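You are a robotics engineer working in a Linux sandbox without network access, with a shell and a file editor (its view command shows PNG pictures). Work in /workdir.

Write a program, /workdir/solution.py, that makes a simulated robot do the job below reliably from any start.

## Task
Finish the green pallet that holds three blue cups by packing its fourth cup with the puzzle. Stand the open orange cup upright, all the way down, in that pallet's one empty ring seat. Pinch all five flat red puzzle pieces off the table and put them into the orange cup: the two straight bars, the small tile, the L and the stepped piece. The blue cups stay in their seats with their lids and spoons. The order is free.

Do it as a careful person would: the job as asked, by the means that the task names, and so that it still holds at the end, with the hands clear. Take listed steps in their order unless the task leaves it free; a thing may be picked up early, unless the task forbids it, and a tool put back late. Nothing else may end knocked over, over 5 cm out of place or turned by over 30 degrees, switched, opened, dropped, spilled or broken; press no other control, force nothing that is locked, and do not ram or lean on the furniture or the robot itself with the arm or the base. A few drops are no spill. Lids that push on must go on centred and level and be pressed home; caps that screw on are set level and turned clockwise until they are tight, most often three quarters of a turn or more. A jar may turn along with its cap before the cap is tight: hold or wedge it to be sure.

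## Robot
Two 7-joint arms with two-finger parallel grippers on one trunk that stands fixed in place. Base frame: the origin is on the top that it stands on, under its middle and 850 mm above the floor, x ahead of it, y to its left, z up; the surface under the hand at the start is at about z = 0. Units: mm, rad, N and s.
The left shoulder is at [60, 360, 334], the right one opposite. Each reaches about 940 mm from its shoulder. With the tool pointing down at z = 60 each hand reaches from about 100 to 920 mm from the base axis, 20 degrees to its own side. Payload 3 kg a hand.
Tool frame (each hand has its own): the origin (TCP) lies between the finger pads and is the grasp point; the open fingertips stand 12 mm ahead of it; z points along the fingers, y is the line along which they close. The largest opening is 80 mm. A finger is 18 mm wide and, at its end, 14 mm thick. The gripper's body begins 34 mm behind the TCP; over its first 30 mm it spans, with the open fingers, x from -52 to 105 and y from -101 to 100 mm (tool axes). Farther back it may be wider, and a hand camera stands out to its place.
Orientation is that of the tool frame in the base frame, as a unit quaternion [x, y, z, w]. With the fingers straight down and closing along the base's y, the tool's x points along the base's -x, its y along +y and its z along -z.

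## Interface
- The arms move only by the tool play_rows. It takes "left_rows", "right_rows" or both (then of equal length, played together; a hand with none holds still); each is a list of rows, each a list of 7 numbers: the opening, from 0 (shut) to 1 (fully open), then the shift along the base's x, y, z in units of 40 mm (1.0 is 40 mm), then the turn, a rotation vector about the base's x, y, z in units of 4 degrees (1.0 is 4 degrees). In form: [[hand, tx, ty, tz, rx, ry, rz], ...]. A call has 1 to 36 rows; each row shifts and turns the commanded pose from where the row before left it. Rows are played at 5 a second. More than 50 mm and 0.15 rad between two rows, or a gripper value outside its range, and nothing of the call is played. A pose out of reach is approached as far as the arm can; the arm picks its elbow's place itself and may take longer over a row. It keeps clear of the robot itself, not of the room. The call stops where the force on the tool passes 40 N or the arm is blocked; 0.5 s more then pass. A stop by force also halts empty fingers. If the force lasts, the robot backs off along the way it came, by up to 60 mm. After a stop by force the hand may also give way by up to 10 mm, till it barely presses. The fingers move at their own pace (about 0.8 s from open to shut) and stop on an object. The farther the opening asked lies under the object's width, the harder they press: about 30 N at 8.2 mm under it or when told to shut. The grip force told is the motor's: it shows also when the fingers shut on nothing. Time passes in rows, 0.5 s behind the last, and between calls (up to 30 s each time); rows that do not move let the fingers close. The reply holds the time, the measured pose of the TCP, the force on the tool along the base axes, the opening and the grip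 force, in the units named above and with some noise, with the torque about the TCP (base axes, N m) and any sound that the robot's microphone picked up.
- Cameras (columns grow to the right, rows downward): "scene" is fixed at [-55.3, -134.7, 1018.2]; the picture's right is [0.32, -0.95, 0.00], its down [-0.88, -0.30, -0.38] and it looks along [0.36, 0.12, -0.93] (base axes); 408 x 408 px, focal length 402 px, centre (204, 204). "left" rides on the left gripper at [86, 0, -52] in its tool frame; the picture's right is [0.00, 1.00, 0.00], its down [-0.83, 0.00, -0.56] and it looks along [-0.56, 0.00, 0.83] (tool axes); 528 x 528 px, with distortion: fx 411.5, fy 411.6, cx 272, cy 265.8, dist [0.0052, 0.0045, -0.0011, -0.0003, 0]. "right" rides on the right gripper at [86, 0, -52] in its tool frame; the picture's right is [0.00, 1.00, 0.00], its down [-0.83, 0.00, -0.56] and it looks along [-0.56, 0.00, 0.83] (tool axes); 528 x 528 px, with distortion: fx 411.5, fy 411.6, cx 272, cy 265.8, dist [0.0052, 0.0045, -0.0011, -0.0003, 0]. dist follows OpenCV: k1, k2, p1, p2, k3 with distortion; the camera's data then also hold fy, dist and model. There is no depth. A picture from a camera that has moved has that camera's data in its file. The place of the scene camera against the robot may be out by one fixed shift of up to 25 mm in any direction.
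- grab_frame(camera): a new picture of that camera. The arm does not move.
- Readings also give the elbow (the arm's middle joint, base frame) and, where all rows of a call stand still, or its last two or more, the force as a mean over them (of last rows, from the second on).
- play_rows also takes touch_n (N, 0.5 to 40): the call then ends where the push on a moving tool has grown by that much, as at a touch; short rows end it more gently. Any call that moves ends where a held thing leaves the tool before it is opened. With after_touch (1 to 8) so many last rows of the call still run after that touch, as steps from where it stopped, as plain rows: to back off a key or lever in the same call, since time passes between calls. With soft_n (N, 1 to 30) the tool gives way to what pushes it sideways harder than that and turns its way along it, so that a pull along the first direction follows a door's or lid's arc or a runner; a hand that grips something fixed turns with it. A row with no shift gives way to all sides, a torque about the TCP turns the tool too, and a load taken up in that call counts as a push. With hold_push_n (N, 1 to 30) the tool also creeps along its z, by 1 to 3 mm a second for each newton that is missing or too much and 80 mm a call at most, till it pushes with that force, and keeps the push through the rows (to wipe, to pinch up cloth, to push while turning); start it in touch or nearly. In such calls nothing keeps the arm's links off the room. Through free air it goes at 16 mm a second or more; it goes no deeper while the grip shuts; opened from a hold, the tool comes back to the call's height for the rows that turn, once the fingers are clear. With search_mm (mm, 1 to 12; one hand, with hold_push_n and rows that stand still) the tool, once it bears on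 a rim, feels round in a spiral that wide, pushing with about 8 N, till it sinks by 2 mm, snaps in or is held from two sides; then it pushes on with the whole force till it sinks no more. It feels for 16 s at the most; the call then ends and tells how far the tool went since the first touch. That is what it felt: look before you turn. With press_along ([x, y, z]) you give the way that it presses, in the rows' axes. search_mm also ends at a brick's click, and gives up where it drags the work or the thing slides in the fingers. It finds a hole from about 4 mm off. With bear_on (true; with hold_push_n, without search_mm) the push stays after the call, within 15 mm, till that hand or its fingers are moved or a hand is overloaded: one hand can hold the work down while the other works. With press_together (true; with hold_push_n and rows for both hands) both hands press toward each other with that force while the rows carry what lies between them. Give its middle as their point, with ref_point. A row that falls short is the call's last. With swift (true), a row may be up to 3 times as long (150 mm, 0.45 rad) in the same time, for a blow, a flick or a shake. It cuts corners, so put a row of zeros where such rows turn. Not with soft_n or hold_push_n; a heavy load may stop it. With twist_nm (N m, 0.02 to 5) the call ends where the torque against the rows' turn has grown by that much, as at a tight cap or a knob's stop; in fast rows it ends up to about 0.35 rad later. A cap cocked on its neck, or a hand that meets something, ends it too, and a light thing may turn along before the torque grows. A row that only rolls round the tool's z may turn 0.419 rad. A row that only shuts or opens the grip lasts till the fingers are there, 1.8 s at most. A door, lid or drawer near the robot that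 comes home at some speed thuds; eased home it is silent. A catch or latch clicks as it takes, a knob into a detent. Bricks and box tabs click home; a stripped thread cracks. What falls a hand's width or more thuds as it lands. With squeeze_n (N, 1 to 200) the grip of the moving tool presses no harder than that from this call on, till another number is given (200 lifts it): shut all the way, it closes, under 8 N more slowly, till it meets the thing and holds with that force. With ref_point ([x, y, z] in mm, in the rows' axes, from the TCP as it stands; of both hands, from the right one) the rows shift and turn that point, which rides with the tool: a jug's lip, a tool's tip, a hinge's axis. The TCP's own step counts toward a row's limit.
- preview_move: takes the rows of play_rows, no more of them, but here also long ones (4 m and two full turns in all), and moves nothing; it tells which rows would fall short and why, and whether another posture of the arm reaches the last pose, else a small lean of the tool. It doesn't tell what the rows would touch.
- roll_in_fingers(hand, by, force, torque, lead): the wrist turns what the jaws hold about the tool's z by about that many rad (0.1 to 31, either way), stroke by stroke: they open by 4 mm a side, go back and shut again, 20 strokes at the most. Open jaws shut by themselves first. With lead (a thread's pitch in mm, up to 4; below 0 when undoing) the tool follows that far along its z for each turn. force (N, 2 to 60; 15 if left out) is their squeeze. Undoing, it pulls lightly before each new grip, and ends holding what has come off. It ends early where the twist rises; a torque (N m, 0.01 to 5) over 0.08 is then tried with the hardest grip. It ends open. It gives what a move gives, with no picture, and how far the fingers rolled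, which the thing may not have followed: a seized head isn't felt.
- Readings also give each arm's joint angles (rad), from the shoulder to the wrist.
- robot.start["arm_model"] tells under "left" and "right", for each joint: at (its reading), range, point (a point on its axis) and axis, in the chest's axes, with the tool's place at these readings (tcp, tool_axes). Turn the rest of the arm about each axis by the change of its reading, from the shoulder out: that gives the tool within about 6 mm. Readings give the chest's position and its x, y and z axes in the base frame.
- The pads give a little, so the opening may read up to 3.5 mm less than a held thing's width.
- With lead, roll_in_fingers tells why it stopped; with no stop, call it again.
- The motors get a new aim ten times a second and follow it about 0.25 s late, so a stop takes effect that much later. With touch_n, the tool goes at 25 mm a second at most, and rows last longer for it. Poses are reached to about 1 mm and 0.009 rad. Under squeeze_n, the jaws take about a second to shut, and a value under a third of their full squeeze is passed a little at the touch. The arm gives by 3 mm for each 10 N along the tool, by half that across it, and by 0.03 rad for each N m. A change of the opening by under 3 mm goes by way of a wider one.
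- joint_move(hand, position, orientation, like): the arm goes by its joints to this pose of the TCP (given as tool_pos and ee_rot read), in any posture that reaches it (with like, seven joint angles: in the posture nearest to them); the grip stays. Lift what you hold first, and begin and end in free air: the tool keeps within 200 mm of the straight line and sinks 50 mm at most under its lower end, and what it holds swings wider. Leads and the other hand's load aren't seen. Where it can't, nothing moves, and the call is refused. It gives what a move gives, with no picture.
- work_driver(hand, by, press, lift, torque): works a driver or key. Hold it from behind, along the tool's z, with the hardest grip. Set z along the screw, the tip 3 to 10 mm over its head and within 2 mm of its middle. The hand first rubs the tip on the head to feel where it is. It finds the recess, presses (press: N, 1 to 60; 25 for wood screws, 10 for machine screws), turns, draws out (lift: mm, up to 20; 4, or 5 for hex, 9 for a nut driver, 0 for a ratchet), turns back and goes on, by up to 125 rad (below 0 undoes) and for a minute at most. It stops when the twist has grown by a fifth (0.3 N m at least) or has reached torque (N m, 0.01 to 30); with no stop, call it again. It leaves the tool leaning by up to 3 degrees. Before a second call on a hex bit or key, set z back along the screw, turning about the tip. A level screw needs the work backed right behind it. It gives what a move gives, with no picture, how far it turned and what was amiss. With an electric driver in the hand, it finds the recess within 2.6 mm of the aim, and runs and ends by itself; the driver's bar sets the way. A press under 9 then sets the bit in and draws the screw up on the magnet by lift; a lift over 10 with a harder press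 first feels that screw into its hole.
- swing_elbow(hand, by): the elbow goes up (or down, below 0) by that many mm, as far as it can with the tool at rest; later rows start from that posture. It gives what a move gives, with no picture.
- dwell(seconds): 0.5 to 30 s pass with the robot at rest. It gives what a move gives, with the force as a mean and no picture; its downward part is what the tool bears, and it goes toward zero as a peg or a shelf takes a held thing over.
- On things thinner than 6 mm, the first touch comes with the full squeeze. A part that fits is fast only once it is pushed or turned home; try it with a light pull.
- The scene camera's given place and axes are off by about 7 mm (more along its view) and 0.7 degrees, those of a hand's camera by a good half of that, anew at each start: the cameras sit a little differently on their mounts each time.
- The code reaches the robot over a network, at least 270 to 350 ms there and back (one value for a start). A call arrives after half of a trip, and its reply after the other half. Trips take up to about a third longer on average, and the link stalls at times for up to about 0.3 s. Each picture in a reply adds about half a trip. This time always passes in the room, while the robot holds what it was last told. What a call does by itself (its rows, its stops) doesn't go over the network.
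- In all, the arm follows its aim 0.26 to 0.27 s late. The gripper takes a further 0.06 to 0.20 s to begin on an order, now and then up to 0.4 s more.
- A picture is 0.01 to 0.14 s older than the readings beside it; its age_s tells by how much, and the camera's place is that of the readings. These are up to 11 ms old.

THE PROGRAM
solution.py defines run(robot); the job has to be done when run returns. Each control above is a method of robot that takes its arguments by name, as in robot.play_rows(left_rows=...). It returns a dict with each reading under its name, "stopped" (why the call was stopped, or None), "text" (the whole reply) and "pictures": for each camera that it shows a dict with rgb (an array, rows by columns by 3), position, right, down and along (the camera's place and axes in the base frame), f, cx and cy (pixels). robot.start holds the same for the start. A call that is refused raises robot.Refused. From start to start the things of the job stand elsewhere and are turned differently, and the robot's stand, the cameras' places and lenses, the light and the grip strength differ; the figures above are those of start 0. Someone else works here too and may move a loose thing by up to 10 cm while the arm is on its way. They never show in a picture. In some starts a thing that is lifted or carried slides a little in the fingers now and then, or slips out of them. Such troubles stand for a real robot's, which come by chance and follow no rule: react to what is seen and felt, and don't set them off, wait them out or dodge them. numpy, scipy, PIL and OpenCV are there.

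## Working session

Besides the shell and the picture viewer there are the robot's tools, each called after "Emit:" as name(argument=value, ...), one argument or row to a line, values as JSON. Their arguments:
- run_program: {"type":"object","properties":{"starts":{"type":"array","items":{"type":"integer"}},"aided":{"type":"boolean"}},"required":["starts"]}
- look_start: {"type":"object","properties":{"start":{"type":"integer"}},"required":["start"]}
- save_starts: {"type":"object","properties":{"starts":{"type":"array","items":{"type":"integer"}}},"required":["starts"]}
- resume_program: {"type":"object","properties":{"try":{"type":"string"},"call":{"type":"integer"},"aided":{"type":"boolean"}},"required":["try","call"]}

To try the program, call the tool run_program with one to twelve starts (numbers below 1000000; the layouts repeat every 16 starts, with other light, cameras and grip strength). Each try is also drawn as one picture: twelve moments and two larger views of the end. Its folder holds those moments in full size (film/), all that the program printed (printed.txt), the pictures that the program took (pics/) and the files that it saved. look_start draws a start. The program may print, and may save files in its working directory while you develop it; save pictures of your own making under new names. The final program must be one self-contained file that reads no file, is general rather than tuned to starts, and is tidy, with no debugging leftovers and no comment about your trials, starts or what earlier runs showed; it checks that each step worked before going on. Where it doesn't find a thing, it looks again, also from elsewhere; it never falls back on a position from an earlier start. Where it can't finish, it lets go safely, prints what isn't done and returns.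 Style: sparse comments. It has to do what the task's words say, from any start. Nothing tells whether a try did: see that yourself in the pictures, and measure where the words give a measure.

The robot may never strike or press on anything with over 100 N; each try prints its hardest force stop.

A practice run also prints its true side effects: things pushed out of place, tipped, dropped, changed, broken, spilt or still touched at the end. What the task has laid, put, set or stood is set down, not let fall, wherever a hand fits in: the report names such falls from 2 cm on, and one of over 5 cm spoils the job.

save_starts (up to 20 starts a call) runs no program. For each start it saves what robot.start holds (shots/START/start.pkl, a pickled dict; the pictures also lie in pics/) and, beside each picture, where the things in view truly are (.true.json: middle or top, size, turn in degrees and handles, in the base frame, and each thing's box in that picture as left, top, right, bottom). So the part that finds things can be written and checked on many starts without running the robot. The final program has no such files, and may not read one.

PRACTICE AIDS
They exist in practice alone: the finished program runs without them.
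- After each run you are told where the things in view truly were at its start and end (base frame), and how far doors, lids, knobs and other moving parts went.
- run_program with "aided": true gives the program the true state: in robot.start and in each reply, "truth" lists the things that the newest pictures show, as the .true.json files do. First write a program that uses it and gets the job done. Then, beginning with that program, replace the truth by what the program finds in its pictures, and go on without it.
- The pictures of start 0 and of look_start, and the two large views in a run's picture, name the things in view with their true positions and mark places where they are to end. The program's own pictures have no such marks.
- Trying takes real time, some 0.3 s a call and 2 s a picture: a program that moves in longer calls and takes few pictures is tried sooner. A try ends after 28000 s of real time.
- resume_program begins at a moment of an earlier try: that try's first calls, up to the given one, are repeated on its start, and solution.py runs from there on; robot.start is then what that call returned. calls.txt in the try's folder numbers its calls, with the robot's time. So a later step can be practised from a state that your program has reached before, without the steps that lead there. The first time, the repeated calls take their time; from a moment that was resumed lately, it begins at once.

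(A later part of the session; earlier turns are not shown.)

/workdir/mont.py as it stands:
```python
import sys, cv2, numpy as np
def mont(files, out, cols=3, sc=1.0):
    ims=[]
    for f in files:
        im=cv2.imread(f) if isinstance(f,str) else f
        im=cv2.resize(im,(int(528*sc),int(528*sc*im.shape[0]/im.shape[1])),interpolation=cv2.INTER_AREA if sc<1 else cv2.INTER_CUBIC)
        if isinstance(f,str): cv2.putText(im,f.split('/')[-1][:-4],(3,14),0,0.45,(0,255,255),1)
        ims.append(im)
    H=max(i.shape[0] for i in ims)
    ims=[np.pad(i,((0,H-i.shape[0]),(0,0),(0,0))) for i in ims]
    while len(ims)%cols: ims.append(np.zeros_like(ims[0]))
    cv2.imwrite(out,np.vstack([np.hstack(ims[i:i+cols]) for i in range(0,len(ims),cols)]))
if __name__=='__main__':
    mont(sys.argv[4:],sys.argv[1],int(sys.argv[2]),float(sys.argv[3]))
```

View /workdir/tmp/m2.png

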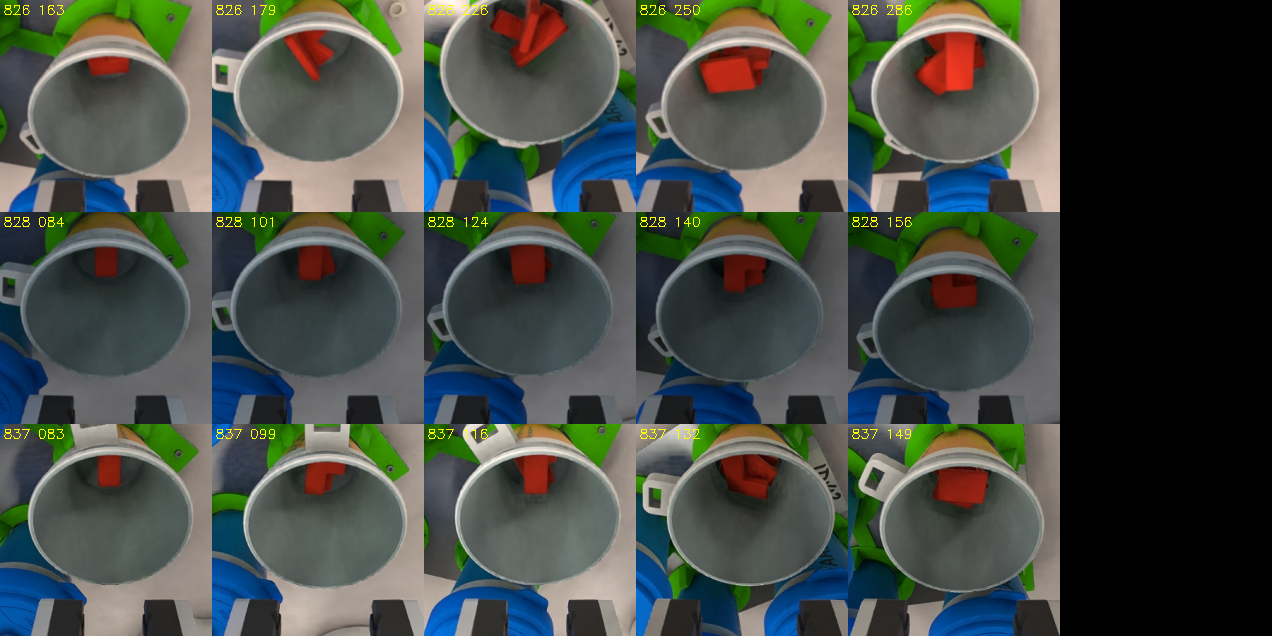

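View /workdir/runs/031_start831/film.png

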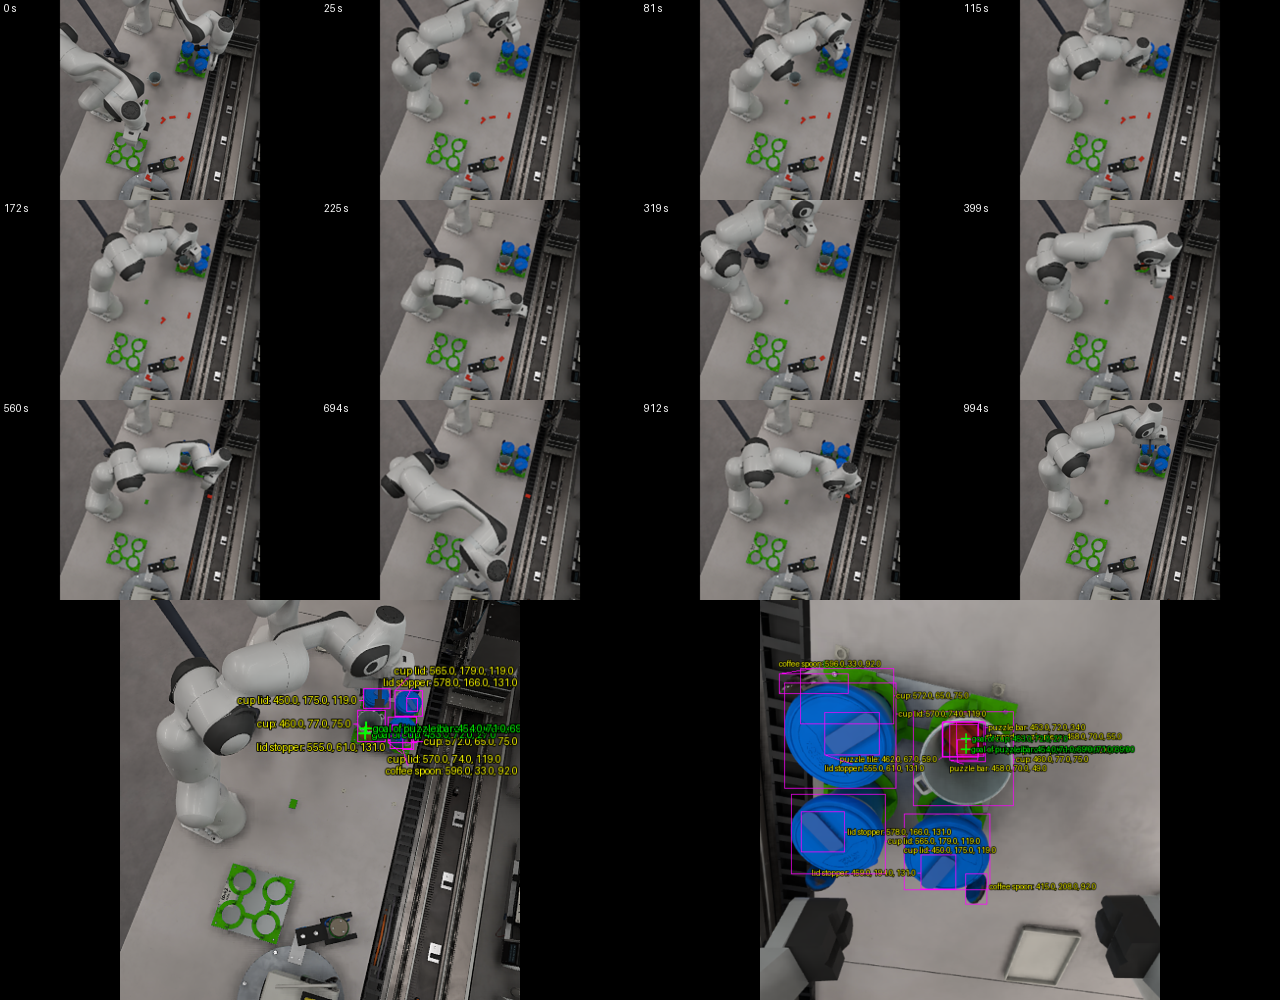

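```bash
cd /workdir; p=runs/031_start826/pics; python3 mont.py tmp/m.png 4 0.5 $p/049_right.png $p/094_right.png $p/120_right.png $p/310_right.png; tail -24 solution.py; grep -c "" solution.py; grep -n -E "^\s*(import|from) " solution.py; grep -n -E "open\(|truth|sleep|LOG\(" solution.py; cmp solution.py main.py && echo identical
```

```text
                wide = self.cup is None or self.seat is None or packed + len(self.pieces) < PIECE_COUNT
                if not self.seated and self.cup and self.seat is not None:
                    self.seat_cup()
                self.pack_pieces()
            except Setback as setback:
                print("Setback:", setback)
            idle = 0 if packed < self.packed <= PIECE_COUNT else idle + 1
        return False


def run(robot):
    Arm(robot, "left").park()
    job = Job(robot)
    cleared = job.work()
    job.arm.rise()
    if not job.seated:
        print("Not done: the orange cup does not stand in its seat.")
    if not cleared:
        print(f"Not done: red pieces may still lie outside the cup; {job.packed} were seen going in.")
    elif job.packed < PIECE_COUNT:
        print(f"Not confirmed: only {job.packed} of {PIECE_COUNT} red pieces were seen going into the cup, "
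              "though none shows outside it.")
    else:
        print("Done: the cup is seated and holds the five red pieces.")
1510
6:import contextlib
7:import copy
8:import functools
9:import heapq
10:import itertools
11:from collections import namedtuple
13:import cv2
14:import numpy as np
15:from scipy.optimize import least_squares, minimize
16:from scipy.spatial.transform import Rotation
identical
```

View /workdir/tmp/m.png

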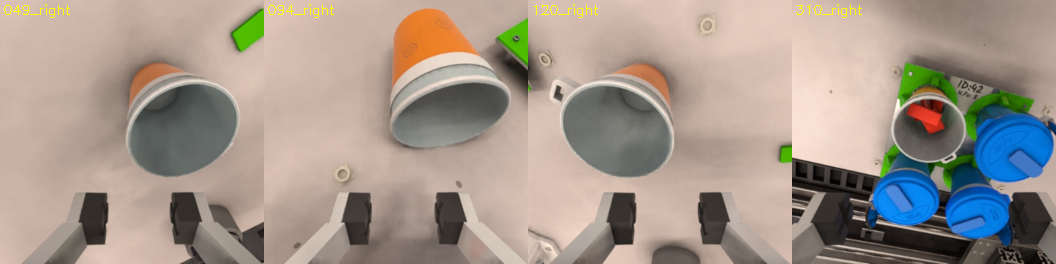

